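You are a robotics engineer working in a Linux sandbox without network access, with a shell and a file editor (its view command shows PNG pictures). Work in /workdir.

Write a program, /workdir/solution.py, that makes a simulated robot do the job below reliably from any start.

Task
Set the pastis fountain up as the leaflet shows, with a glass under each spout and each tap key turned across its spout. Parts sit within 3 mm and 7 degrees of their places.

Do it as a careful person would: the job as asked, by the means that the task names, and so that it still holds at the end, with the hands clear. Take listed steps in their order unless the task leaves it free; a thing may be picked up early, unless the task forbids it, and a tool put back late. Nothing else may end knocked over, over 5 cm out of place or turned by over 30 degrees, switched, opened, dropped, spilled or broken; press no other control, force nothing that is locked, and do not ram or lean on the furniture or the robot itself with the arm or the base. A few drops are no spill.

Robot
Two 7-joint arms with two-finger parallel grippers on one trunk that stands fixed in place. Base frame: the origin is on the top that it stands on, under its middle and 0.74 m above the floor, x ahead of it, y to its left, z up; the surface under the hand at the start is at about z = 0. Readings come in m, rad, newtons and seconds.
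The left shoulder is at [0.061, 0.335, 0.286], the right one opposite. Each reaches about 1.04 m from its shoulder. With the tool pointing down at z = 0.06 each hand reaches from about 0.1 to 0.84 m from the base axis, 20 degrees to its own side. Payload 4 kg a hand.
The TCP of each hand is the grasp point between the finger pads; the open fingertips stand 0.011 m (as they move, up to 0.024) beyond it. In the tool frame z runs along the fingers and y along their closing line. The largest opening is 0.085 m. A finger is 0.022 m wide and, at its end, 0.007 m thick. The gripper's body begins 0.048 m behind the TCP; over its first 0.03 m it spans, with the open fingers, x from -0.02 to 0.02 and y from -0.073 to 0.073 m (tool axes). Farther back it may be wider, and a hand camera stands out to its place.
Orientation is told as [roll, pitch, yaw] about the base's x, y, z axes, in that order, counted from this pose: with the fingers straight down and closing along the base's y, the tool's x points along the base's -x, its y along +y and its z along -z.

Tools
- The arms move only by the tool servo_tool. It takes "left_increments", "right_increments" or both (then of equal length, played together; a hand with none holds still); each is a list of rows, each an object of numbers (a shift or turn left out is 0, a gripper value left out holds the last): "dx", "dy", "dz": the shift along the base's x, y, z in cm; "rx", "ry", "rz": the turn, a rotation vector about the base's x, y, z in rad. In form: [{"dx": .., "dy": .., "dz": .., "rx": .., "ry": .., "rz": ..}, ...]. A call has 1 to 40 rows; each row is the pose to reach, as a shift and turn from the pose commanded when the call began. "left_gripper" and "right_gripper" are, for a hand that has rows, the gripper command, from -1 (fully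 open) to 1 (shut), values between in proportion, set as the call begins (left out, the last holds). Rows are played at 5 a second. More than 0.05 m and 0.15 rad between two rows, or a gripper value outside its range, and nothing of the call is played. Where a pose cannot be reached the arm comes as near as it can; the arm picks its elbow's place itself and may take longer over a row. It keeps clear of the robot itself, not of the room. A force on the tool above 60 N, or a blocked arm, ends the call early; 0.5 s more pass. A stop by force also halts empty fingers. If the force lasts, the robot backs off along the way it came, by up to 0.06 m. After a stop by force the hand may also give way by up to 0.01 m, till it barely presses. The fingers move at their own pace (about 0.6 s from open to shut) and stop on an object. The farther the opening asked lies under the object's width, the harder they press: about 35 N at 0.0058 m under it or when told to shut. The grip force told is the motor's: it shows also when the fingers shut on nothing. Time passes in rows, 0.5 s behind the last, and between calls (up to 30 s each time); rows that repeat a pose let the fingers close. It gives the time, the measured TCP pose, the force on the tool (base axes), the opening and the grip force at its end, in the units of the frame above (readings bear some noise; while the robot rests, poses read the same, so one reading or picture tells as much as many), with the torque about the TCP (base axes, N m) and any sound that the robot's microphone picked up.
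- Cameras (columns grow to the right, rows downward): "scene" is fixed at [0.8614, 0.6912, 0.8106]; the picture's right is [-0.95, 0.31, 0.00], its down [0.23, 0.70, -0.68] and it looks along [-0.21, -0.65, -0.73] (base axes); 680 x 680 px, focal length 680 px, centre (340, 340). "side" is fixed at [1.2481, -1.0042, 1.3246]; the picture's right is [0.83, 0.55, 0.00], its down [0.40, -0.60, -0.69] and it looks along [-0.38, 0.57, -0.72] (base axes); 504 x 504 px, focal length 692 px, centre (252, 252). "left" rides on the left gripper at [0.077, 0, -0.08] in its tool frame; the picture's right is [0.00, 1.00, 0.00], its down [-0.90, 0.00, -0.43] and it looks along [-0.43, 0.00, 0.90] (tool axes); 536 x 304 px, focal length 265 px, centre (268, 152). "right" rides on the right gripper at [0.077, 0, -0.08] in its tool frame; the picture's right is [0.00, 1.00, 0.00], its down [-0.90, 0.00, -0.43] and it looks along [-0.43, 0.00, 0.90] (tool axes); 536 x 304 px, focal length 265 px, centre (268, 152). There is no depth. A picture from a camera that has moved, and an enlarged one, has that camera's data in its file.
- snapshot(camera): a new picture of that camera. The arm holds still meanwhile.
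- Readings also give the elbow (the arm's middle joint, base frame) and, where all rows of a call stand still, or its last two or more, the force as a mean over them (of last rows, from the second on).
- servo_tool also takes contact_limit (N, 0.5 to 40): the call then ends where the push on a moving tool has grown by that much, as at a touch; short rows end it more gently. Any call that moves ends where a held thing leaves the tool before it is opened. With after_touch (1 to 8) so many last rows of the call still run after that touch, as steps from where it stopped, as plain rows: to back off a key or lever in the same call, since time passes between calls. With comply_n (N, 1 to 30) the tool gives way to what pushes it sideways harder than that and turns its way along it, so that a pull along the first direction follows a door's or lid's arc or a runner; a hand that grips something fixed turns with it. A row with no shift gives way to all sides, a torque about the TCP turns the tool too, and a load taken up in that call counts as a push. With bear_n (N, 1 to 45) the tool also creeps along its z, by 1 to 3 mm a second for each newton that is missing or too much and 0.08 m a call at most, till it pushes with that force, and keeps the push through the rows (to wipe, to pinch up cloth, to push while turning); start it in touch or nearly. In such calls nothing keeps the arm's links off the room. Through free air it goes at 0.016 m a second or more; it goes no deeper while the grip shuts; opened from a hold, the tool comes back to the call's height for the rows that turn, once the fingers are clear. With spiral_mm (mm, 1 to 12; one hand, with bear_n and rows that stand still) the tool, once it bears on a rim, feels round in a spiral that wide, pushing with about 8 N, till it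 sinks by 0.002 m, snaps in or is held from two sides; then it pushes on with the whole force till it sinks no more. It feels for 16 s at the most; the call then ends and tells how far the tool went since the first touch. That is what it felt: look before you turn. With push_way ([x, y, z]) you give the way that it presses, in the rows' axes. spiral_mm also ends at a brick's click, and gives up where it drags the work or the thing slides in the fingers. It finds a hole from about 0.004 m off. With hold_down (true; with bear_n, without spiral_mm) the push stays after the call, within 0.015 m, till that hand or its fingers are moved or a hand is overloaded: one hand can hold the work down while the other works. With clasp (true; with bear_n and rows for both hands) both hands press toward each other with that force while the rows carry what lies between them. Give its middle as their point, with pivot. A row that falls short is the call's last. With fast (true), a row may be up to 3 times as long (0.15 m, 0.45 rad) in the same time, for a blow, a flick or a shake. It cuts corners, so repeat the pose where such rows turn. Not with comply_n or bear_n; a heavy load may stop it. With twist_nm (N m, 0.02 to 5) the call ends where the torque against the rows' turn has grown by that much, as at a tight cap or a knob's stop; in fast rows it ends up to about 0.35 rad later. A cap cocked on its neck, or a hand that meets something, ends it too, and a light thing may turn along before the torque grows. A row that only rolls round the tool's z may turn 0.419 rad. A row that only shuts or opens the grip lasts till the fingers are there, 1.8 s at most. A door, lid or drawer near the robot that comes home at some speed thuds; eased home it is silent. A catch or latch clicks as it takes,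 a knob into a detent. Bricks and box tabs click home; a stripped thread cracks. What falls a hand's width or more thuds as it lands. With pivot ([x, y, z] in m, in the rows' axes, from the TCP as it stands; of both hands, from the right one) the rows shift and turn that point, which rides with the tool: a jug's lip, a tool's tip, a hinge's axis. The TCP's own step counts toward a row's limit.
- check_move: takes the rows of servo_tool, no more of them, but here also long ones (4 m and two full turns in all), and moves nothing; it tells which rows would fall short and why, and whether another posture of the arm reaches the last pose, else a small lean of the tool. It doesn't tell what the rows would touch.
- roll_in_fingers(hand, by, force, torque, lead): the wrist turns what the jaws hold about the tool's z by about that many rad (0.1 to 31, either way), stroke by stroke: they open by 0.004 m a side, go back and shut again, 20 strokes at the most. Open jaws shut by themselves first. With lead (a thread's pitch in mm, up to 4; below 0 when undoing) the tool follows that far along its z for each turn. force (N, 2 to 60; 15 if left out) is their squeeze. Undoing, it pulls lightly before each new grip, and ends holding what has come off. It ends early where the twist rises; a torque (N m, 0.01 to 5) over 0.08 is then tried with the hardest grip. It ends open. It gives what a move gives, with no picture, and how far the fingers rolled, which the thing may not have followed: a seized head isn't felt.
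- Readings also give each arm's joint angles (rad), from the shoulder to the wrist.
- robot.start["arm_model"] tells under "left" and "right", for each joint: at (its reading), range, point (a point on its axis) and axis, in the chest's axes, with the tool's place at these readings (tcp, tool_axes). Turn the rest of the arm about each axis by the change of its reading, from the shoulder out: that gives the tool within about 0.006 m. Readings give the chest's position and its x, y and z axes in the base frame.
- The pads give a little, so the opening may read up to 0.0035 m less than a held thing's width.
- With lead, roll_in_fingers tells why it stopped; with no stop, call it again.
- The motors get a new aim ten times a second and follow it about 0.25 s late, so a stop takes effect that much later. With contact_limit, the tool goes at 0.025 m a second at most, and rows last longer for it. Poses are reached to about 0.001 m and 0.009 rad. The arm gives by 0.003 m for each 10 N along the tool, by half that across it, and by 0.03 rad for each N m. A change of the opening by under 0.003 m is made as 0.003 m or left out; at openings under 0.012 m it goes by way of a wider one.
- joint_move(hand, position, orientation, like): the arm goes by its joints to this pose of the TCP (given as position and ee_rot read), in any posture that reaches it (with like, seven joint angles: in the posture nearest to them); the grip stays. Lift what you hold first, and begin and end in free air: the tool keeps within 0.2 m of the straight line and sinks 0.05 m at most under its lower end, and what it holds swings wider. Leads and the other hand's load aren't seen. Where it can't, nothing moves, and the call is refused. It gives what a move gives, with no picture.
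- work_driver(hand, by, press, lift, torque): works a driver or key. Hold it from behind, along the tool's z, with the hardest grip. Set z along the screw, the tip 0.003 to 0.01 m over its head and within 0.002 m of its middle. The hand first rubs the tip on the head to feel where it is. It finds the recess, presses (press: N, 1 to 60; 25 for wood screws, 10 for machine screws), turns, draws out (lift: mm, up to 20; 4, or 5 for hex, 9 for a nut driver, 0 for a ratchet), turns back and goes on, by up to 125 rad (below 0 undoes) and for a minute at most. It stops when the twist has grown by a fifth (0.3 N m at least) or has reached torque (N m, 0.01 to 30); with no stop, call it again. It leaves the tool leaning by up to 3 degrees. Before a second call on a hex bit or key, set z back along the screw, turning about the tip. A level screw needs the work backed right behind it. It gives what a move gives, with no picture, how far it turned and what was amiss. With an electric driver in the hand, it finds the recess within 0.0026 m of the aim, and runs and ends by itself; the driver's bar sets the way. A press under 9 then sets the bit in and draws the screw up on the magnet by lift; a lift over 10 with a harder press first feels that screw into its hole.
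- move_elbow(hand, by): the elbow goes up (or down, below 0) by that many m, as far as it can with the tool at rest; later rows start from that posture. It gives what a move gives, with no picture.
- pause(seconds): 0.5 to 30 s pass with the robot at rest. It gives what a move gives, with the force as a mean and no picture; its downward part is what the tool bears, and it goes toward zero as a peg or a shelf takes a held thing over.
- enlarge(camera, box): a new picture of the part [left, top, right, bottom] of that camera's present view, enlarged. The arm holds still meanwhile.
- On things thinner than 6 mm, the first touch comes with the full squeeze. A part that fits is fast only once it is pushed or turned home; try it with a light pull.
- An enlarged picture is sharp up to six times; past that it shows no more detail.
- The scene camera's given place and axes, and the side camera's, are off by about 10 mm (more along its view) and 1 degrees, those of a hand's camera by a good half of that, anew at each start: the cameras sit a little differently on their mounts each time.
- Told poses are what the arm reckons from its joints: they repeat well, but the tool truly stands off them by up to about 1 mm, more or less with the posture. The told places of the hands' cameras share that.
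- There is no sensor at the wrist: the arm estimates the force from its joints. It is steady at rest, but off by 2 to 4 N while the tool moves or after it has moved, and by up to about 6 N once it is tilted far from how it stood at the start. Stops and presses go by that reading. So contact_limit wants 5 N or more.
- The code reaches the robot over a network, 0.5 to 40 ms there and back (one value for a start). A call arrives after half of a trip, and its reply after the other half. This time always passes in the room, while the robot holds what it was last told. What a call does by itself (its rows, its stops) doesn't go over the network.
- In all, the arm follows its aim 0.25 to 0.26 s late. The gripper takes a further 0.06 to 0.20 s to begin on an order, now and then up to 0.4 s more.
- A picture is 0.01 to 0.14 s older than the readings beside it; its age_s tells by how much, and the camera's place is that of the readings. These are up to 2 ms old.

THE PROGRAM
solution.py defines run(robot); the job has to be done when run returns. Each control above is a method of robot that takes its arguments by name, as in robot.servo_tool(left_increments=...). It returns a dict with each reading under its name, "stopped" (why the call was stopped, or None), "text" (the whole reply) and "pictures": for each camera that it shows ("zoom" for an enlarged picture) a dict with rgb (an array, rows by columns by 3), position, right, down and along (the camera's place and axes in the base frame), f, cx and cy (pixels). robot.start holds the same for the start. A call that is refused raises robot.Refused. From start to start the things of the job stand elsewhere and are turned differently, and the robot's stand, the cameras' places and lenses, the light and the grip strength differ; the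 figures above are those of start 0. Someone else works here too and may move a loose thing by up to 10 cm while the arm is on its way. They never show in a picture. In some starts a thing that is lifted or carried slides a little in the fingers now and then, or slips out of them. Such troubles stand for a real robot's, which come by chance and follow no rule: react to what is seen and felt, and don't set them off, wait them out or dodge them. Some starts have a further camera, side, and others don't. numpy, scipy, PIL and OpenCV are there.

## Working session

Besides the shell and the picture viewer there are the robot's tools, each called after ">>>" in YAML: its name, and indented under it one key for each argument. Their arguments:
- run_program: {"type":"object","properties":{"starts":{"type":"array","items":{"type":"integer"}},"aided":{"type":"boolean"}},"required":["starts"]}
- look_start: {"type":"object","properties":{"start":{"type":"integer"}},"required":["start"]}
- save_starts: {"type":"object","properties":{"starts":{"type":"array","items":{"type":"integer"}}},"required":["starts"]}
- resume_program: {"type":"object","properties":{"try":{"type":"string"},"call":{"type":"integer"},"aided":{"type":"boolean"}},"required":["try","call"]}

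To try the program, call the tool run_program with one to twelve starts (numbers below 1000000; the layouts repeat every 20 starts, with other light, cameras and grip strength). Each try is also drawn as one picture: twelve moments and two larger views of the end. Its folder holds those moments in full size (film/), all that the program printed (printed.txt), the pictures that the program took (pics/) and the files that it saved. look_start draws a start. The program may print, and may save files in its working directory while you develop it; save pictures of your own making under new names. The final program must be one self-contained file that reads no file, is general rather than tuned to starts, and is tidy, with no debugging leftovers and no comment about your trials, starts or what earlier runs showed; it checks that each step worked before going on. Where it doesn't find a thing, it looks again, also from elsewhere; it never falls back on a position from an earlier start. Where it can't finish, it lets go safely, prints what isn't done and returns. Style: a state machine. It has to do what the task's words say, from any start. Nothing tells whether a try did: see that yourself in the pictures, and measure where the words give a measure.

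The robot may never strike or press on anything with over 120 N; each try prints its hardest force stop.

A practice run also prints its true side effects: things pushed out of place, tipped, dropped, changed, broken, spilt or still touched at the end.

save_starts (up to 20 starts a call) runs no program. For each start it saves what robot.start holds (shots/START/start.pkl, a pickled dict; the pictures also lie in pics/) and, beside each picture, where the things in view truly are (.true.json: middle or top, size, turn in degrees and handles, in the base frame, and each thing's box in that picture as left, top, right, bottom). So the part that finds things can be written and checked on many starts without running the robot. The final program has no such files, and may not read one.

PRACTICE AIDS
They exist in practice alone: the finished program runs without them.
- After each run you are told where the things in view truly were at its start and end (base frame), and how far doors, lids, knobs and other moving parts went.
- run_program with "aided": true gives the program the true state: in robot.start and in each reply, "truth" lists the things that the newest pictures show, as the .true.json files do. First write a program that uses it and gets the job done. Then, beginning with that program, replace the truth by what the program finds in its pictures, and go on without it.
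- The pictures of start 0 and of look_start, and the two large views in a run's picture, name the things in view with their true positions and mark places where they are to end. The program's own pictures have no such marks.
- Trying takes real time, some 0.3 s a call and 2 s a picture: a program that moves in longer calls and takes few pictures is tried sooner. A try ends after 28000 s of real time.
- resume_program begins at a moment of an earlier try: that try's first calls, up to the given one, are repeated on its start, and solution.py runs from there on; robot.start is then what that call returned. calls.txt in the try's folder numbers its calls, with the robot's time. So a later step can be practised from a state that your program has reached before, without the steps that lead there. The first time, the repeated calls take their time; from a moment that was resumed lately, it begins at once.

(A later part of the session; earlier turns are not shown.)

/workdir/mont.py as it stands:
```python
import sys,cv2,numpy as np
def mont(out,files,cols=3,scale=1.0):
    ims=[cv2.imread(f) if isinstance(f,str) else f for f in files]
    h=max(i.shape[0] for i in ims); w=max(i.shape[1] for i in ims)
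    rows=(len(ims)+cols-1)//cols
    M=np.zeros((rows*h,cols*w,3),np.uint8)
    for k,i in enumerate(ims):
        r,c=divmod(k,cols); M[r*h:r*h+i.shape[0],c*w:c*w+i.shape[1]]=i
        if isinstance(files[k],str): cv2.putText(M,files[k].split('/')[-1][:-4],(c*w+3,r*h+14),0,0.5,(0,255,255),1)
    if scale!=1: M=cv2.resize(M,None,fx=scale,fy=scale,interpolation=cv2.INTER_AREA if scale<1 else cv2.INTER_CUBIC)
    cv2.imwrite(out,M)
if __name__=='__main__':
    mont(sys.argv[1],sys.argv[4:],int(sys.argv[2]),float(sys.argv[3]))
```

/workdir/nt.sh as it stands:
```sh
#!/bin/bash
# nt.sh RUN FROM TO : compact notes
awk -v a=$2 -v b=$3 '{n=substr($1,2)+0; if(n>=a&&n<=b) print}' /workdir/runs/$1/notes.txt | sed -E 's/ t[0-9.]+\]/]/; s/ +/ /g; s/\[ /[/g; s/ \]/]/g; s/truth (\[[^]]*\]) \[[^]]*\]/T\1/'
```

>>> run_program:
  starts: [41,43]
  aided: true

```text
start 41: the program ran to its end; ended at 551 s after 368 calls; force stops 0; side effects: none; picture: runs/018_start41/film.png
truly, at the start (base frame, m): fountain foot middle [0.583, 0.038, 0.021], turned 92.0 degrees; fountain stem middle [0.697, -0.154, 0.063], turned 88.0 degrees; pastis glass middle [0.507, 0.422, 0.049], turned 84.0 degrees; pastis glass middle [0.691, -0.332, 0.049], turned 88.0 degrees; pastis glass middle [0.694, -0.242, 0.049], turned 88.0 degrees; pastis glass middle [0.597, 0.413, 0.049], turned 84.0 degrees; tap crown middle [0.553, -0.187, 0.035], turned 88.0 degrees; tap key middle [0.717, 0.405, 0.033], turned 84.0 degrees; tap key middle [0.608, -0.324, 0.033], turned 88.0 degrees; tap key middle [0.548, -0.322, 0.033], turned 88.0 degrees; tap key middle [0.681, 0.349, 0.033], turned 84.0 degrees; red seal middle [0.479, -0.31, 0.025], turned 88.0 degrees; glass globe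 middle [0.518, 0.285, 0.067], turned 84.0 degrees; ice strainer middle [0.626, 0.239, 0.033], turned 84.0 degrees; fountain lid middle [0.708, 0.275, 0.03], turned 84.0 degrees; pale fountain parts board middle [0.591, -0.239, 0.015], turned 88.0 degrees
truly, at the end (base frame, m): fountain foot middle [0.583, 0.038, 0.021], turned 92.0 degrees; fountain stem middle [0.584, 0.038, 0.071], turned 92.0 degrees; pastis glass middle [0.525, 0.093, 0.053], turned 84.0 degrees; pastis glass middle [0.529, -0.02, 0.053], turned 88.0 degrees; pastis glass middle [0.642, -0.017, 0.053], turned 89.0 degrees; pastis glass middle [0.638, 0.097, 0.053], turned 107.0 degrees; tap crown middle [0.584, 0.038, 0.131], turned 92.0 degrees; tap key middle [0.54, 0.079, 0.135], turned 47.0 degrees; tap key middle [0.628, -0.003, 0.135], turned 47.0 degrees; tap key middle [0.543, -0.006, 0.135], turned 137.0 degrees; tap key middle [0.625, 0.082, 0.135], turned 137.0 degrees; red seal middle [0.584, 0.039, 0.136], turned 88.0 degrees; glass globe middle [0.584, 0.039, 0.193], turned 84.0 degrees; ice strainer middle [0.583, 0.038, 0.241], turned 84.0 degrees; fountain lid middle [0.583, 0.039, 0.271], turned 84.0 degrees; dark fountain parts board middle [0.602, 0.322, 0.015], turned 84.0 degrees
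The fountain is set up.

start 43: the program ran to its end; ended at 864 s after 467 calls; force stops 0; side effects: none; picture: runs/018_start43/film.png
truly, at the start (base frame, m): fountain foot middle [0.577, 0.043, 0.021], turned 86.0 degrees; fountain stem middle [0.69, -0.145, 0.063], turned 90.0 degrees; pastis glass middle [0.444, 0.436, 0.049], turned 90.0 degrees; pastis glass middle [0.69, -0.323, 0.049], turned 90.0 degrees; pastis glass middle [0.69, -0.233, 0.049], turned 90.0 degrees; pastis glass middle [0.534, 0.436, 0.049], turned 90.0 degrees; tap crown middle [0.547, -0.183, 0.035], turned 90.0 degrees; tap key middle [0.654, 0.44, 0.033], turned 90.0 degrees; tap key middle [0.607, -0.318, 0.033], turned 90.0 degrees; tap key middle [0.547, -0.318, 0.033], turned 90.0 degrees; tap key middle [0.624, 0.381, 0.033], turned 90.0 degrees; red seal middle [0.477, -0.308, 0.025], turned 90.0 degrees; glass globe middle [0.469, 0.301, 0.067], turned 90.0 degrees; ice strainer middle [0.58, 0.266, 0.033], turned 90.0 degrees; fountain lid middle [0.659, 0.309, 0.03], turned 90.0 degrees; fountain leaflet middle [0.294, -0.144, 0.133], turned 98.0 degrees
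truly, at the end (base frame, m): fountain foot middle [0.577, 0.043, 0.021], turned 86.0 degrees; fountain stem middle [0.577, 0.043, 0.071], turned 86.0 degrees; pastis glass middle [0.637, 0.095, 0.053], turned 89.0 degrees; pastis glass middle [0.516, -0.009, 0.053], turned 91.0 degrees; pastis glass middle [0.628, -0.017, 0.053], turned 90.0 degrees; pastis glass middle [0.524, 0.104, 0.053], turned 112.0 degrees; tap crown middle [0.577, 0.043, 0.131], turned 85.0 degrees; tap key middle [0.546, 0.404, 0.019], turned -180.0 degrees; tap key middle [0.616, -0.002, 0.135], turned 39.0 degrees; tap key middle [0.531, 0.004, 0.135], turned 131.0 degrees; tap key middle [0.623, 0.082, 0.135], turned 131.0 degrees; red seal middle [0.477, -0.308, 0.025], turned 90.0 degrees; glass globe middle [0.468, 0.301, 0.067], turned 90.0 degrees; ice strainer middle [0.58, 0.266, 0.033], turned 90.0 degrees; fountain lid middle [0.658, 0.309, 0.03], turned 90.0 degrees; dark fountain parts board middle [0.548, 0.346, 0.015], turned 90.0 degrees
   |240| heard: thud
   |240| stopped in row 12 (left hand): the held thing left the tool; the commanded pose is now the measured one
carry: the tap key has left the fingers
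   at call 240
   |418| stopped in row 3 (left hand): the held thing left the tool; the commanded pose is now the measured one
grasp: the tap key has left the fingers
   at call 418
   |438| stopped in row 3 (left hand): the held thing left the tool; the commanded pose is now the measured one
grasp: the tap key has left the fingers
   at call 438
Not done: tap key, seal, globe, strainer, lid
```

```bash
cd /workdir; ./nt.sh 018_start43 238 470 | grep -v "check glass\|check crown\|sight\|insert" | cut -c1-150 | awk 'NR<22 || NR>70' | head -60; ls runs/017_start43/pics | sed -n '/_zoom.png/p' | tail -45 | tr '\n' ' '; echo; ls runs/017_start41/pics | sed -n '/png/p' | sed -n '120,150p' | tr '\n' ' '
```

```text
[238] load tap key 0.74 [0.6519 0.4417 0.0139] 89.8 t0.5 moved [-1.24 0.63 -0.] [0.2 -0.2 0.2] T[0.653, 0.44, 0.033] 90.0 1 err [-1.2 1.6 -0.6]
[240] recover at [0.6268 0.358 0.1992] 0.0016 0.1
[249] study tap key 0.84 [0.6553 0.3928 0.024] -160.1 t105.7 T[0.662, 0.375, 0.019] 19.0 104 err [-0.8 1. -0.]
[253] study tap key 0.27 [0.6528 0.4398 0.0007] 173.4 t3.0 T[0.662, 0.375, 0.019] 19.0 104 err [-9.3 65.7 0.1]
[257] study tap key 0.19 [0.6497 0.4259 -0.0061] -11.2 t2.1 T[0.662, 0.375, 0.019] 19.0 104 err [-11.6 50.8 -6.7]
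[261] study tap key 0.31 [0.6562 0.4365 0.014] 168.5 t0.0 T[0.662, 0.375, 0.019] 19.0 104 err [-5.8 61.5 13.5]
[265] examine tap key 1.11 [0.6562 0.3921 0.024] -160.4 t105.7 T[0.662, 0.375, 0.019] 19.0 104 err [0.1 0.4 -0.]
[267] examine tap key 1.12 [0.6561 0.3919 0.024] -160.3 t105.7 T[0.662, 0.375, 0.019] 19.0 104 err [0. 0.1 -0.]
[280] examine tap key 0.97 [0.5454 0.3874 0.0244] 0.1 t105.7 T[0.546, 0.405, 0.019] 180.0 104 err [-0.5 0.2 0.4]
[282] examine tap key 1.0 [0.5456 0.3875 0.0244] 0.3 t105.7 T[0.546, 0.405, 0.019] 180.0 104 err [-0.4 0.2 0.4]
[292] examine tap key 0.96 [0.5455 0.3858 0.0244] 1.0 t105.7 T[0.546, 0.403, 0.019] -179.0 104 err [-0.7 0.6 0.4]
[294] examine tap key 1.0 [0.546 0.3863 0.0244] 1.0 t105.7 T[0.546, 0.403, 0.019] -179.0 104 err [-0.2 1. 0.4]
[304] examine tap key 0.99 [0.545 0.3862 0.0244] 0.7 t105.7 T[0.545, 0.403, 0.019] -180.0 104 err [-0.1 1. 0.4]
[306] examine tap key 1.0 [0.5452 0.3862 0.0244] 0.7 t105.7 T[0.545, 0.403, 0.019] -180.0 104 err [0.1 1. 0.4]
[316] examine tap key 0.96 [0.5449 0.3861 0.0244] 0.3 t105.7 T[0.546, 0.404, 0.019] 180.0 104 err [-1.1 -0.2 0.4]
[318] examine tap key 0.99 [0.5453 0.3863 0.0244] 0.4 t105.7 T[0.546, 0.404, 0.019] 180.0 104 err [-0.8 0.1 0.4]
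[328] examine tap key 0.98 [0.5453 0.3865 0.0244] 0.8 t105.7 T[0.546, 0.404, 0.019] -180.0 104 err [-0.9 0.3 0.4]
[330] examine tap key 0.97 [0.5454 0.3867 0.0244] 0.7 t105.7 T[0.546, 0.404, 0.019] -180.0 104 err [-0.7 0.5 0.4]
[340] examine tap key 0.97 [0.545 0.3858 0.0244] 1.0 t105.7 T[0.546, 0.403, 0.019] -179.0 104 err [-1.2 0.5 0.4]
[342] examine tap key 0.99 [0.5454 0.3859 0.0244] 1.1 t105.7 T[0.546, 0.403, 0.019] -179.0 104 err [-0.8 0.7 0.4]
[352] examine tap key 0.96 [0.5456 0.3865 0.0244] 0.7 t105.7 T[0.546, 0.404, 0.019] -180.0 104 err [-0.6 0.3 0.4]
318_zoom.png 320_zoom.png 327_zoom.png 329_zoom.png 337_zoom.png 339_zoom.png 346_zoom.png 348_zoom.png 352_zoom.png 357_zoom.png 360_zoom.png 362_zoom.png 364_zoom.png 366_zoom.png 369_zoom.png 376_zoom.png 378_zoom.png 382_zoom.png 387_zoom.png 389_zoom.png 392_zoom.png 394_zoom.png 396_zoom.png 398_zoom.png 405_zoom.png 407_zoom.png 414_zoom.png 416_zoom.png 421_zoom.png 426_zoom.png 428_zoom.png 431_zoom.png 433_zoom.png 435_zoom.png 437_zoom.png 444_zoom.png 446_zoom.png 453_zoom.png 455_zoom.png 462_zoom.png 465_zoom.png 472_zoom.png 474_zoom.png 481_zoom.png 483_zoom.png 
327_zoom.png 329_zoom.png 336_zoom.png 337_zoom.png 338_zoom.png 339_zoom.png 340_zoom.png 343_zoom.png 344_zoom.png 345_zoom.png 346_zoom.png 347_zoom.png 350_zoom.png 352_zoom.png 355_zoom.png 357_zoom.png 361_zoom.png 363_zoom.png 367_zoom.png 369_zoom.png 373_zoom.png 374_zoom.png 375_zoom.png 376_zoom.png 377_zoom.png 380_zoom.png 381_zoom.png 382_zoom.png 383_zoom.png 384_zoom.png 387_zoom.png 
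```

```bash
cd /workdir && ls runs/017_start43/pics/*_zoom.png | tail -52 | head -24 > tmp/l43; python3 mont.py tmp/a.png 6 0.5 $(cat tmp/l43); ls runs/017_start41/pics/*.png | sed -n '106,129p' > tmp/l41;  python3 mont.py tmp/b.png 6 0.5 $(cat tmp/l41)
```

```text
(no output)
```

View /workdir/tmp/a.png

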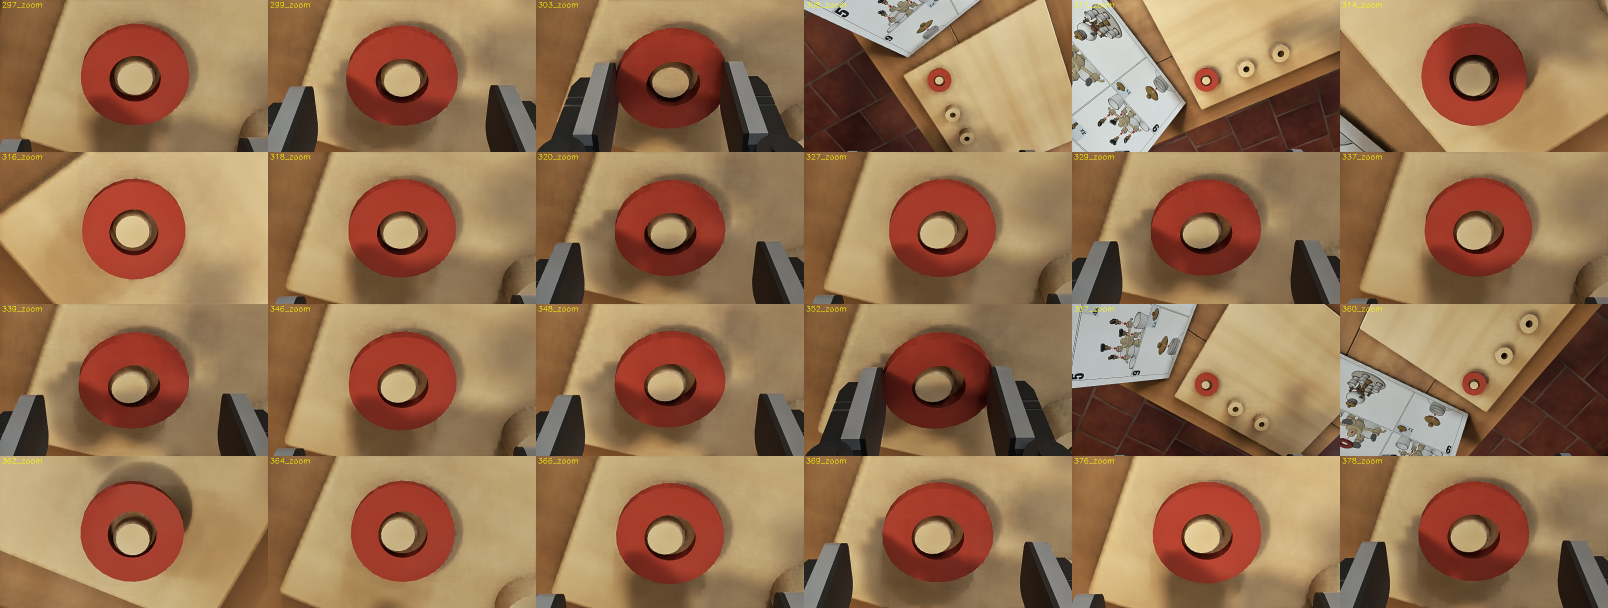

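View /workdir/tmp/b.png

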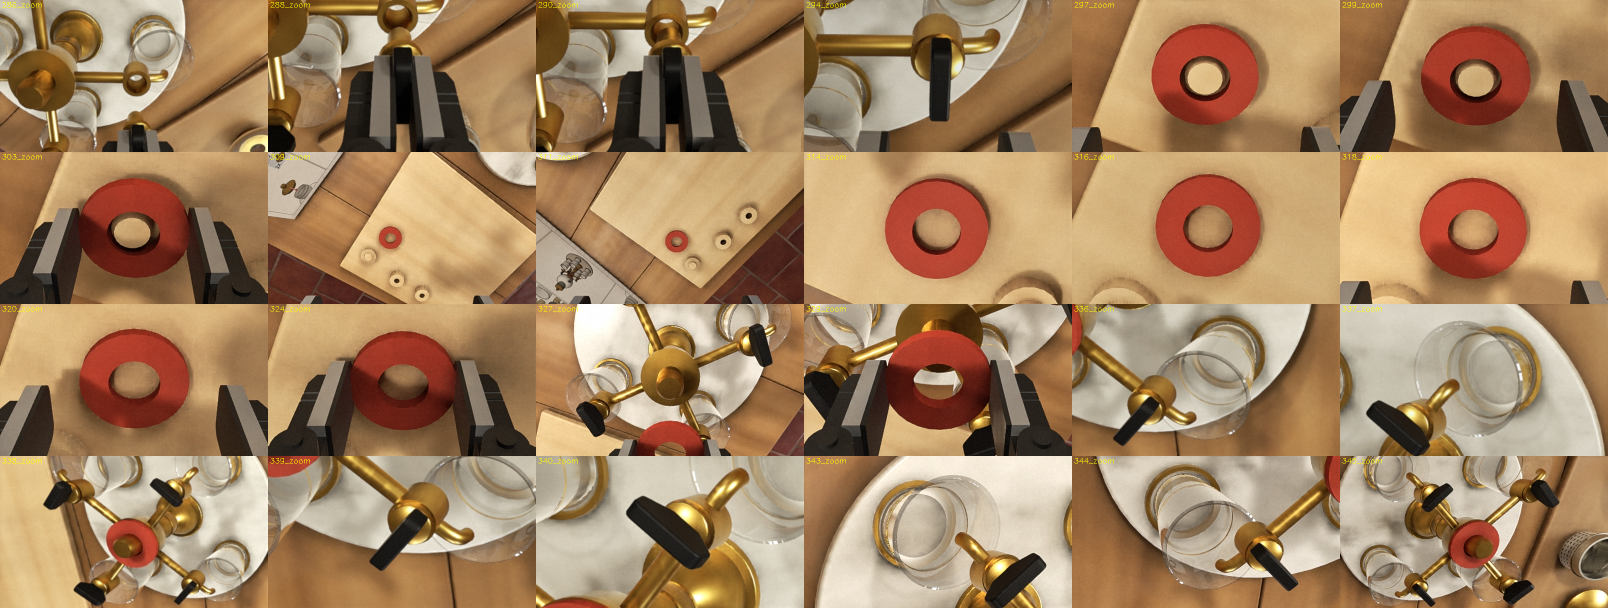

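```bash
cd /workdir && ls && wc -l src/*.py && cat build.sh && cat src/00_head.py src/10_geom.py src/20_parts.py
```

```text
build.sh
devlib.py
dv.py
e1.py
e2.py
e3.py
ed.py
fin.py
lib.py
modelfit.py
mont.py
nt.sh
pics
rect.py
runs
shots
slides.py
solution.py
src
start0
tmp
truth_all.txt
   13 src/00_head.py
  235 src/10_geom.py
  219 src/20_parts.py
  299 src/30_vision.py
  190 src/40_hand.py
  518 src/50_job.py
   50 src/90_dev.py
   25 src/91_drop.py
 1549 total
#!/bin/bash
cd /workdir
if [ "$1" = final ]; then cat src/[0-5]*.py | grep -vE '^\s*self\.(note|seen|surveyed|debug_recover)\(' > solution.py; else cat src/[0-5]*.py src/90_dev.py $1 > solution.py; fi
python3 -c "import solution" && wc -l solution.py; awk 'length>120 && NR<1460 {print "long", NR}' solution.py | head -5
"""Sets the pastis fountain up as its leaflet shows: stem, four glasses, crown, four tap keys turned across
their spouts, seal, globe, strainer and lid.

Each part has a simple model of its shape, whose edges are laid on the pictures of the hands' cameras. That
finds the parts on the table, tells how one sits in the fingers and where its place is, and checks it once
it is fitted. The class Job is the state machine; its usual round for one part is

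    choose - approach - grasp - move_on - carry - sight - line_up - insert - release - verify.

A step that goes wrong leads to recover. A part that has fallen is looked for again (hunt), and one that
lies on its side is stood up by passing it from hand to hand (hand_over).
"""

import copy
from dataclasses import dataclass

import cv2
import numpy as np
from scipy import ndimage
from scipy.optimize import least_squares
from scipy.spatial import ConvexHull
from scipy.spatial.transform import Rotation

MM = 1e-3
UP = np.array([0.0, 0.0, 1.0])
TOOL_DOWN = np.diag([-1.0, 1.0, -1.0])


# ---------------------------------------------------------------- geometry

def unit(v):
    return v / (np.linalg.norm(v, axis=-1, keepdims=True) + 1e-12)


def turn(vector):
    return Rotation.from_rotvec(vector).as_matrix()


def turn_z(angle):
    return turn(UP * angle)


def turn_between(start, end):
    return Rotation.from_matrix(end @ start.T).as_rotvec()


def wrap(angle, period):
    return (angle + period / 2) % period - period / 2


class Pose:
    """A rigid placement: origin p, and axes in the columns of R."""

    def __init__(self, p=(0, 0, 0), R=None):
        self.p = np.array(p, float)
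        self.R = np.eye(3) if R is None else np.array(R, float)

    def __matmul__(self, other):
        return Pose(self.apply(other.p), self.R @ other.R)

    def apply(self, points):
        return np.asarray(points) @ self.R.T + self.p

    def local(self, points):
        return (np.asarray(points) - self.p) @ self.R

    def inverse(self):
        return Pose(-self.p @ self.R, self.R.T)

    def shifted(self, by):
        return Pose(self.p + by, self.R)

    def turned(self, vector, about):
        return Pose(about + turn(vector) @ (self.p - about), turn(vector) @ self.R)

    def raised(self, height):
        return self.shifted(UP * height)

    def backed(self, length):
        return self.shifted(-self.R[:, 2] * length)

    @property
    def yaw(self):
        return np.arctan2(-self.R[0, 1], self.R[1, 1])

    @property
    def tilt(self):
        return np.arccos(np.clip(self.R[2, 2], -1, 1))

    @property
    def lean(self):
        """The shortest turn from upright to this pose."""
        return unit(np.cross(UP, self.R[:, 2])) * self.tilt

    def stood_up(self):
        return self.turned(-self.lean, self.p)


def upright(p, yaw=0.0):
    return Pose(p, turn_z(yaw))


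def blend(start, end, share):
    return Pose(start.p + share * (end.p - start.p), turn(share * turn_between(start.R, end.R)) @ start.R)


def angle_between(a, b):
    return np.linalg.norm(turn_between(a.R, b.R))


def apart(a, b):
    """The distance between two poses, seen from above."""
    return np.linalg.norm((a.p - b.p)[:2])


# ---------------------------------------------------------------- shapes

def spread(counts):
    """Cuts each piece into that many bits; gives each bit's piece, and its middle (0 to 1) along the piece."""
    piece = np.repeat(np.arange(len(counts)), counts)
    return piece, np.concatenate([(np.arange(n) + 0.5) / max(n, 1) for n in counts])


class Turned:
    """A body of revolution. The profile is (radius, height) in mm, counter-clockwise;
    a third entry marks a circle that shows as an edge also where it is no outline."""

    CELL = 0.25 * MM

    def __init__(self, profile, pose=None, clear=False, spacing=2.0):
        self.pose, self.clear = pose or Pose(), clear
        self.profile = np.array([q[:2] for q in profile], float) * MM
        self.crease = np.array([len(q) > 2 for q in profile])
        self.step = np.roll(self.profile, -1, 0) - self.profile
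        self.normals = unit(np.c_[self.step[:, 1], -self.step[:, 0]])
        self.circle, share = spread(4 * np.ceil(self.profile[:, 0] * np.pi / 2 / (spacing * MM)).astype(int))
        self.outward = np.c_[np.cos(2 * np.pi * share), np.sin(2 * np.pi * share)]
        walls = (self.normals[:, 0] > 1e-6) * np.linalg.norm(self.step, axis=1)
        self.wall, self.share = spread(np.ceil(walls / (spacing * MM)).astype(int))
        radius, height = self.profile[self.circle].T
        self.rims = np.c_[self.outward * radius[:, None], height]
        self.corners = self.pose.apply(self.rims)
        self.low = np.array([0.0, self.profile[:, 1].min()]) - 4 * self.CELL
        cells = (self.profile - self.low) / self.CELL
        cells[self.profile[:, 0] == 0, 0] = -4
        mask = np.zeros(np.ceil(cells.max(0))[::-1].astype(int) + 4, np.uint8)
        cv2.fillPoly(mask, [np.round((cells - 0.5) * 16).astype(np.int32)], 1, shift=4)
        self.mask = ndimage.distance_transform_edt(mask) > 2.1

    def inside(self, points):
        q = self.pose.local(points)
        col = (np.hypot(q[..., 0], q[..., 1]) - self.low[0]) / self.CELL
        row = (q[..., 2] - self.low[1]) / self.CELL
        return self.mask[np.clip(row, 0, self.mask.shape[0] - 1).astype(int),
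                         np.clip(col, 0, self.mask.shape[1] - 1).astype(int)]

    def edges(self, eye):
        """Points and tangents along the circles and outlines that are edges, seen from the eye."""
        eye = self.pose.local(eye)
        sight = np.c_[self.outward @ eye[:2], np.full(len(self.rims), eye[2])] - self.profile[self.circle]
        before, after = ((sight * self.normals[i]).sum(1) > 0 for i in (self.circle - 1, self.circle))
        from_above = eye[2] > 0.5 * np.hypot(*eye[:2])
        shown = (before != after) | (self.crease[self.circle] & (before | (self.clear and from_above)))
        if self.clear and not from_above:  # seen edge-on, the circles of a glass would outweigh its outline
            shown &= np.arange(len(shown)) % 3 == 0
        points, tangents = [self.rims[shown]], [self.outward[shown] @ [[0, 1, 0], [-1, 0, 0]]]
        start, step, normal = self.profile[self.wall], self.step[self.wall], self.normals[self.wall]
        cosine = (start[:, 0] - normal[:, 1] * (eye[2] - start[:, 1]) / normal[:, 0]) / (np.hypot(*eye[:2]) + 1e-9)
        shown = np.abs(cosine) < 1
        spot, step = (start + self.share[:, None] * step)[shown], step[shown]
        for side in (-1, 1):
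            angle = np.arctan2(eye[1], eye[0]) + side * np.arccos(cosine[shown])
            outward = np.c_[np.cos(angle), np.sin(angle)]
            points.append(np.c_[outward * spot[:, :1], spot[:, 1]])
            tangents.append(unit(np.c_[outward * step[:, :1], step[:, 1]]))
        return self.pose.apply(np.vstack(points)), np.vstack(tangents) @ self.pose.R.T


class Block:
    """A convex body from its corners in mm."""

    clear = False

    def __init__(self, corners, creases=True, spacing=1.5):
        self.corners, self.creases = np.array(corners, float) * MM, creases
        hull = ConvexHull(self.corners)
        self.planes = hull.equations
        points, tangents, faces = [], [], []
        for i, simplex in enumerate(hull.simplices):
            for k, j in enumerate(hull.neighbors[i]):
                if j > i and self.planes[i, :3] @ self.planes[j, :3] < 0.999:
                    a, b = self.corners[np.delete(simplex, k)]
                    count = int(np.linalg.norm(b - a) / (spacing * MM))
                    for n in range(count):
                        points.append(a + (b - a) * (n + 1) / (count + 1))
                        tangents.append(unit(b - a))
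                        faces.append((i, j))
        self.points, self.tangents, self.faces = np.array(points), np.array(tangents), np.array(faces)

    def inside(self, points):
        return (points @ self.planes[:, :3].T + self.planes[:, 3]).max(-1) < -0.3 * MM

    def edges(self, eye):
        facing = (self.planes[:, :3] @ eye + self.planes[:, 3] > 0)[self.faces].sum(1)
        shown = (facing == 1) | (self.creases & (facing == 2))
        return self.points[shown], self.tangents[shown]


def box(xs, ys, zs):
    return [(x, y, z) for x in xs for y in ys for z in zs]


class Shape:
    """A part made of bodies; its origin is the middle of its underside."""

    def __init__(self, *bodies):
        self.bodies = bodies
        self.corners = np.vstack([body.corners for body in bodies])
        self.middle = (self.corners.min(0) + self.corners.max(0)) / 2
        self.height = self.corners[:, 2].max()
        self.radius = np.linalg.norm(self.corners[:, :2], axis=1).max()
        self.core = np.linalg.norm(bodies[0].corners[:, :2], axis=1).max()
        self.opaque = [body for body in bodies if not body.clear]
        self.bounds = np.array([(body.corners.min(0), body.corners.max(0)) for body in self.opaque])

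    def hides(self, points, eye):
        """Which of the points lie behind the opaque bodies, seen from the eye."""
        hidden = np.zeros(len(points), bool)
        if not self.opaque:
            return hidden
        way = unit(eye - points)
        walls = (self.bounds[:, :, None] - points) / (way + 1e-12)
        enters = np.maximum(walls.min(1).max(-1), 0.5 * MM)
        leaves = np.minimum(walls.max(1).min(-1), np.linalg.norm(eye - points, axis=1))
        for body, enter, leave in zip(self.opaque, enters, leaves):
            hit = np.flatnonzero((leave > enter) & ~hidden)
            if len(hit):
                steps = np.linspace(0, 1, int(np.clip((leave - enter)[hit].max() / (0.6 * MM), 4, 150)))
                along = enter[hit, None] + (leave - enter)[hit, None] * steps
                hidden[hit] = body.inside(points[hit, None] + along[..., None] * way[hit, None]).any(1)
        return hidden

    def seen_from(self, eye, most=2000):
        """Points and tangents along the edges that show from the eye."""
        points, tangents = (np.vstack(column) for column in zip(*(body.edges(eye) for body in self.bodies)))
        pick = np.linspace(0, len(points) - 1, min(most, len(points))).astype(int)
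        pick = pick[~self.hides(points[pick], eye)]
        return points[pick], tangents[pick]


# ---------------------------------------------------------------- the fountain's parts

TABLE, BOARD, MARBLE = 0.0, 12 * MM, 16 * MM
QUARTER = np.pi / 2
DIAGONALS = [turn_z(QUARTER * (k + 0.5)) for k in range(4)]


def rod(start, end, radius):
    along = unit(end - start)
    across = unit(np.cross(along, [0.3, 0.7, 0.1]))
    length = np.linalg.norm(end - start)
    return Turned([(0, 0), (radius, 0), (radius, length), (0, length)],
                  Pose(start * MM, np.c_[across, np.cross(along, across), along]))


def foot_shape():
    ring = [(20.4, 16, 1), (23.9, 16, 1), (23.9, 20.6), (21.4, 20.6)]
    return Shape(Turned([(0, 0), (114, 0), (114, 13.4), (112.4, 16), (0, 16)], spacing=4),
                 Turned([(0, 16), (27.9, 16, 1), (26.8, 19.5), (0, 19.5)]),
                 Block(box((-5.5, 5.5), (-5.5, 5.5), (19.5, 42.3))),
                 *(Turned(ring, Pose(R[:, 0] * 80 * MM)) for R in DIAGONALS))


def stem_shape():
    return Shape(Turned([(0, 0), (22, 0, 1), (22, 3.4), (14.1, 24.7), (7.9, 30.2), (12, 39.2), (12.9, 40.2),
                         (12, 41.2), (12, 55), (12.9, 56), (12, 57), (7.1, 76.6), (14, 85.6), (14, 88.7, 1),
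                         (0, 88.7)]),
                 Block(box((-5.4, 5.4), (-5.4, 5.4), (88.7, 102)), spacing=1.0))


def glass_shape():
    return Shape(Turned([(0, 0), (18.4, 0), (19.1, 1.5), (19, 10), (21.8, 33.7, 1), (21.95, 35.1, 1),
                         (25.9, 74, 1), (24, 74, 1), (16.85, 11.8, 1), (0, 11.8)], clear=True))


def crown_shape():
    bodies = [Turned([(0, 0), (16.6, 0), (19, 3.3), (19, 15.2), (21, 22.2), (21, 25, 1), (9, 25), (9, 42),
                      (7, 46, 1), (0, 46)])]
    tap = [(0, 6), (8.95, 6), (8.95, 24, 1), (6.6, 24, 1), (5, 21), (5, 8), (0, 8)]
    for out in (R[:, 0] for R in DIAGONALS):
        bodies += [Turned(tap, Pose(out * 60 * MM)),
                   rod(out * 17 + UP * 14, out * 53 + UP * 14, 3.7),
                   rod(out * 67 + UP * 14, out * 75.7 + UP * 13, 2.9),
                   rod(out * 77.9 + UP * 11.5, out * 80.1 + UP * 5, 2.9)]
    return Shape(*bodies)


def key_shape():
    wing = [(5, 2.9, 18.6), (13, 2.9, 28.5), (11.8, 2.9, 34.6), (10.6, 2.2, 36.9)]
    return Shape(Turned([(0, 0), (3.4, 0), (4.7, 2.6), (4.7, 16), (7.9, 16), (7.9, 17.7), (0, 19.5)], spacing=1.1),
                 Block([q for x, y, z in wing for q in box((-x, x), (-y, y), (z,))], creases=False, spacing=1.0))


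def seal_shape():
    return Shape(Turned([(9.95, 0, 1), (21, 0, 1), (21, 5, 1), (9.95, 5, 1)]))


def globe_shape():
    slopes = np.linspace(-np.arccos(22.5 / 54.9), np.arccos(28 / 54.9), 17)
    belly = list(zip(54.9 * np.cos(slopes), 56.5 + 44.5 * np.sin(slopes)))
    return Shape(Turned([(9.55, 0), (22.5, 0), (22.5, 16, 1), (9.55, 16, 1)]),
                 Turned([(0, 16), *belly, (28, 110, 1), (25, 110, 1), (25, 95), (0, 95)], clear=True))


def strainer_shape():
    return Shape(Turned([(0, 0), (21, 0), (24.35, 5.5), (24.35, 28), (28.5, 28), (28.5, 30), (27, 30), (27, 41, 1),
                         (25, 41, 1), (25, 30), (22.4, 30), (22.4, 3.3), (0, 3.3)]))


def lid_shape():
    return Shape(Turned([(0, 0), (22.3, 0), (24.15, 3.1), (24.15, 8), (29, 8), (29, 9), (20.2, 16), (4, 19.3),
                         (4, 23.2), (7.9, 24.2), (7.9, 32.5), (5.9, 35), (0, 35)]))


def is_brass(r, g, b):
    return b < 0.6 * g < 0.6 * r


def is_black(r, g, b):
    return max(r, g, b) < 90


def is_red(r, g, b):
    return r > 1.5 * max(g, b)


def is_steel(r, g, b):
    return b > 0.45 * r and b > 0.58 * g


def spots(radius, height):
    return np.array([turn_z(k * QUARTER / 2) @ [radius, 0, height] for k in range(8)]) * MM


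def waists(*sizes):
    """Grips on a lying part, from their place on its axis and their width in mm, and their turn in quarters.
    Each comes both ways round. Only the first leaves the part's top free for the other hand."""
    return tuple((z * MM, width * MM, (quarters + flip) * QUARTER) for z, width, quarters in sizes for flip in (0, 2))


@dataclass(eq=False)
class Kind:
    """A kind of part: how it looks, and how it is gripped and fitted. Lengths are in m."""

    name: str
    shape: Shape
    period: float = 0.0     # the turn after which it looks the same; 0 if it is round
    colour: tuple = ()      # a test of red, green and blue, and the spots where it holds
    plain: float = 0.7      # how well its edges agree with a picture of it, as a rule
    stands: float = BOARD   # the height of its underside where it is laid out
    width: float = 0.0      # across the fingers
    opening: float = 0.0    # of the fingers before and after the grip
    pinch: float = 0.0      # height of the fingertips over its underside
    ahead: float = 0.0      # how far it is held toward the hand's camera, so that more of it shows
    depth: float = 0.0      # how far it sinks from the mouth of its place to its seat
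    play: float = 0.6 * MM  # how far it may be off its line as it enters
    stand_off: float = 0.0  # how far aside it is held so that its place shows
    drop: float = 0.0       # how far over its seat it is let go
    tilts: tuple = ()       # at which it may come to rest after a fall, in rad
    waists: tuple = ()      # where it can be gripped when it lies


FOOT = Kind("foot", foot_shape(), QUARTER, plain=0.85, stands=TABLE)
STEM = Kind("stem", stem_shape(), QUARTER, (is_brass, spots(6, 60)), 0.7,
            width=0.0121, opening=0.030, pinch=0.091, depth=0.0225, play=0.45 * MM, stand_off=0.035,
            tilts=(0.15, 1.665), waists=waists((48, 25.8, 0), (87, 28, 0), (8, 44, 0)))
GLASS = Kind("glass", glass_shape(), 0, (), 0.6,
             width=0.0515, opening=0.070, pinch=0.057, depth=0.005, play=0.8 * MM, stand_off=0.045,
             tilts=(0.15, 1.477), waists=waists((20, 43, 0), (60, 51, 0)))
CROWN = Kind("crown", crown_shape(), QUARTER, (is_brass, spots(14, 22)), 0.65,
             width=0.0415, opening=0.060, pinch=0.009, depth=0.0137, play=0.45 * MM, stand_off=0.035)
KEY = Kind("tap key", key_shape(), np.pi, (is_black, spots(0.5, 30)), 0.7, stands=0.014,
           width=0.0059, opening=0.026, pinch=0.022, ahead=0.002, depth=0.016, stand_off=0.015, drop=2.5 * MM,
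           tilts=(1.344, 1.815), waists=waists((2, 9.4, 0), (28, 26, 0), (18.5, 36.8, 1)))
SEAL = Kind("seal", seal_shape(), 0, (is_red, spots(15.5, 4)), 0.85, stands=0.022,
            width=0.0418, opening=0.058, pinch=0.002, depth=0.021, stand_off=0.035, tilts=(0.3,))
GLOBE = Kind("globe", globe_shape(), 0, (), 0.65,
             width=0.0573, opening=0.075, pinch=0.097, depth=0.016, stand_off=0.080, tilts=(0.15,))
STRAINER = Kind("strainer", strainer_shape(), 0, (is_steel, spots(12, 25)), 0.8,
                width=0.0573, opening=0.072, pinch=0.0315, depth=0.028, stand_off=0.050,
                tilts=(0.2, 1.39), waists=waists((10, 48.7, 0), (20, 43, 1)))
LID = Kind("lid", lid_shape(), 0, (is_brass, spots(21, 13)), 0.75,
           width=0.0161, opening=0.035, pinch=0.022, depth=0.008, stand_off=0.050, drop=0.3 * MM, tilts=(0.25,))
LOOSE_KINDS = (STEM, GLASS, CROWN, KEY, SEAL, GLOBE, STRAINER, LID)


@dataclass(eq=False)
class Place:
    """Where a part belongs: on which earlier place, and how it sits in that part's frame."""

    kind: Kind
    base: "Place"
    seat: Pose

    @property
    def on_foot(self):
        return self.base.on_foot @ self.seat if self.base else self.seat


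def leaflet():
    """The places in the order of the leaflet's steps."""
    foot = Place(FOOT, None, Pose())
    stem = Place(STEM, foot, Pose(UP * 19.7 * MM))
    glasses = [Place(GLASS, foot, Pose(R @ [80 * MM, 0, 16 * MM])) for R in DIAGONALS]
    crown = Place(CROWN, stem, Pose(UP * 88.3 * MM))
    keys = [Place(KEY, crown, Pose(R @ [60 * MM, 0, 8 * MM], R @ turn_z(QUARTER))) for R in DIAGONALS]
    seal = Place(SEAL, crown, Pose(UP * 25 * MM))
    globe = Place(GLOBE, crown, Pose(UP * 30 * MM))
    strainer = Place(STRAINER, globe, Pose(UP * 82 * MM))
    lid = Place(LID, strainer, Pose(UP * 33 * MM))
    return [foot, stem, *glasses, crown, *keys, seal, globe, strainer, lid]


@dataclass(eq=False)
class Part:
    """A part as it was last seen."""

    kind: Kind
    pose: Pose
    waist: tuple = ()       # where it is to be gripped if it lies
    tries: int = 0          # how often the fingers have come for it since they last held it

    @property
    def corners(self):
        return self.pose.apply(self.kind.shape.corners)

    @property
    def middle(self):
        return self.pose.apply(self.kind.shape.middle)

    @property
    def bottom(self):
        return np.array([*self.middle[:2], self.corners[:, 2].min()])

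    @property
    def heading(self):
        """The way that its top points, seen from above."""
        return np.arctan2(self.pose.R[1, 2], self.pose.R[0, 2])

    @property
    def lies(self):
        return bool(self.kind.waists) and self.pose.tilt > 1.1

    @property
    def width(self):
        return self.waist[1] if self.lies else self.kind.width

    @property
    def opening(self):
        return max(self.kind.opening, self.width + 0.014)

    def overlaps(self, other):
        """Whether the two would fill the same room."""
        mine, theirs = self.kind.shape, other.kind.shape
        if np.linalg.norm((self.middle - other.middle)[:2]) < 0.6 * (mine.core + theirs.core):
            return self.corners[:, 2].min() < other.pose.apply(theirs.bodies[0].corners)[:, 2].max() - 3 * MM
        return False
```

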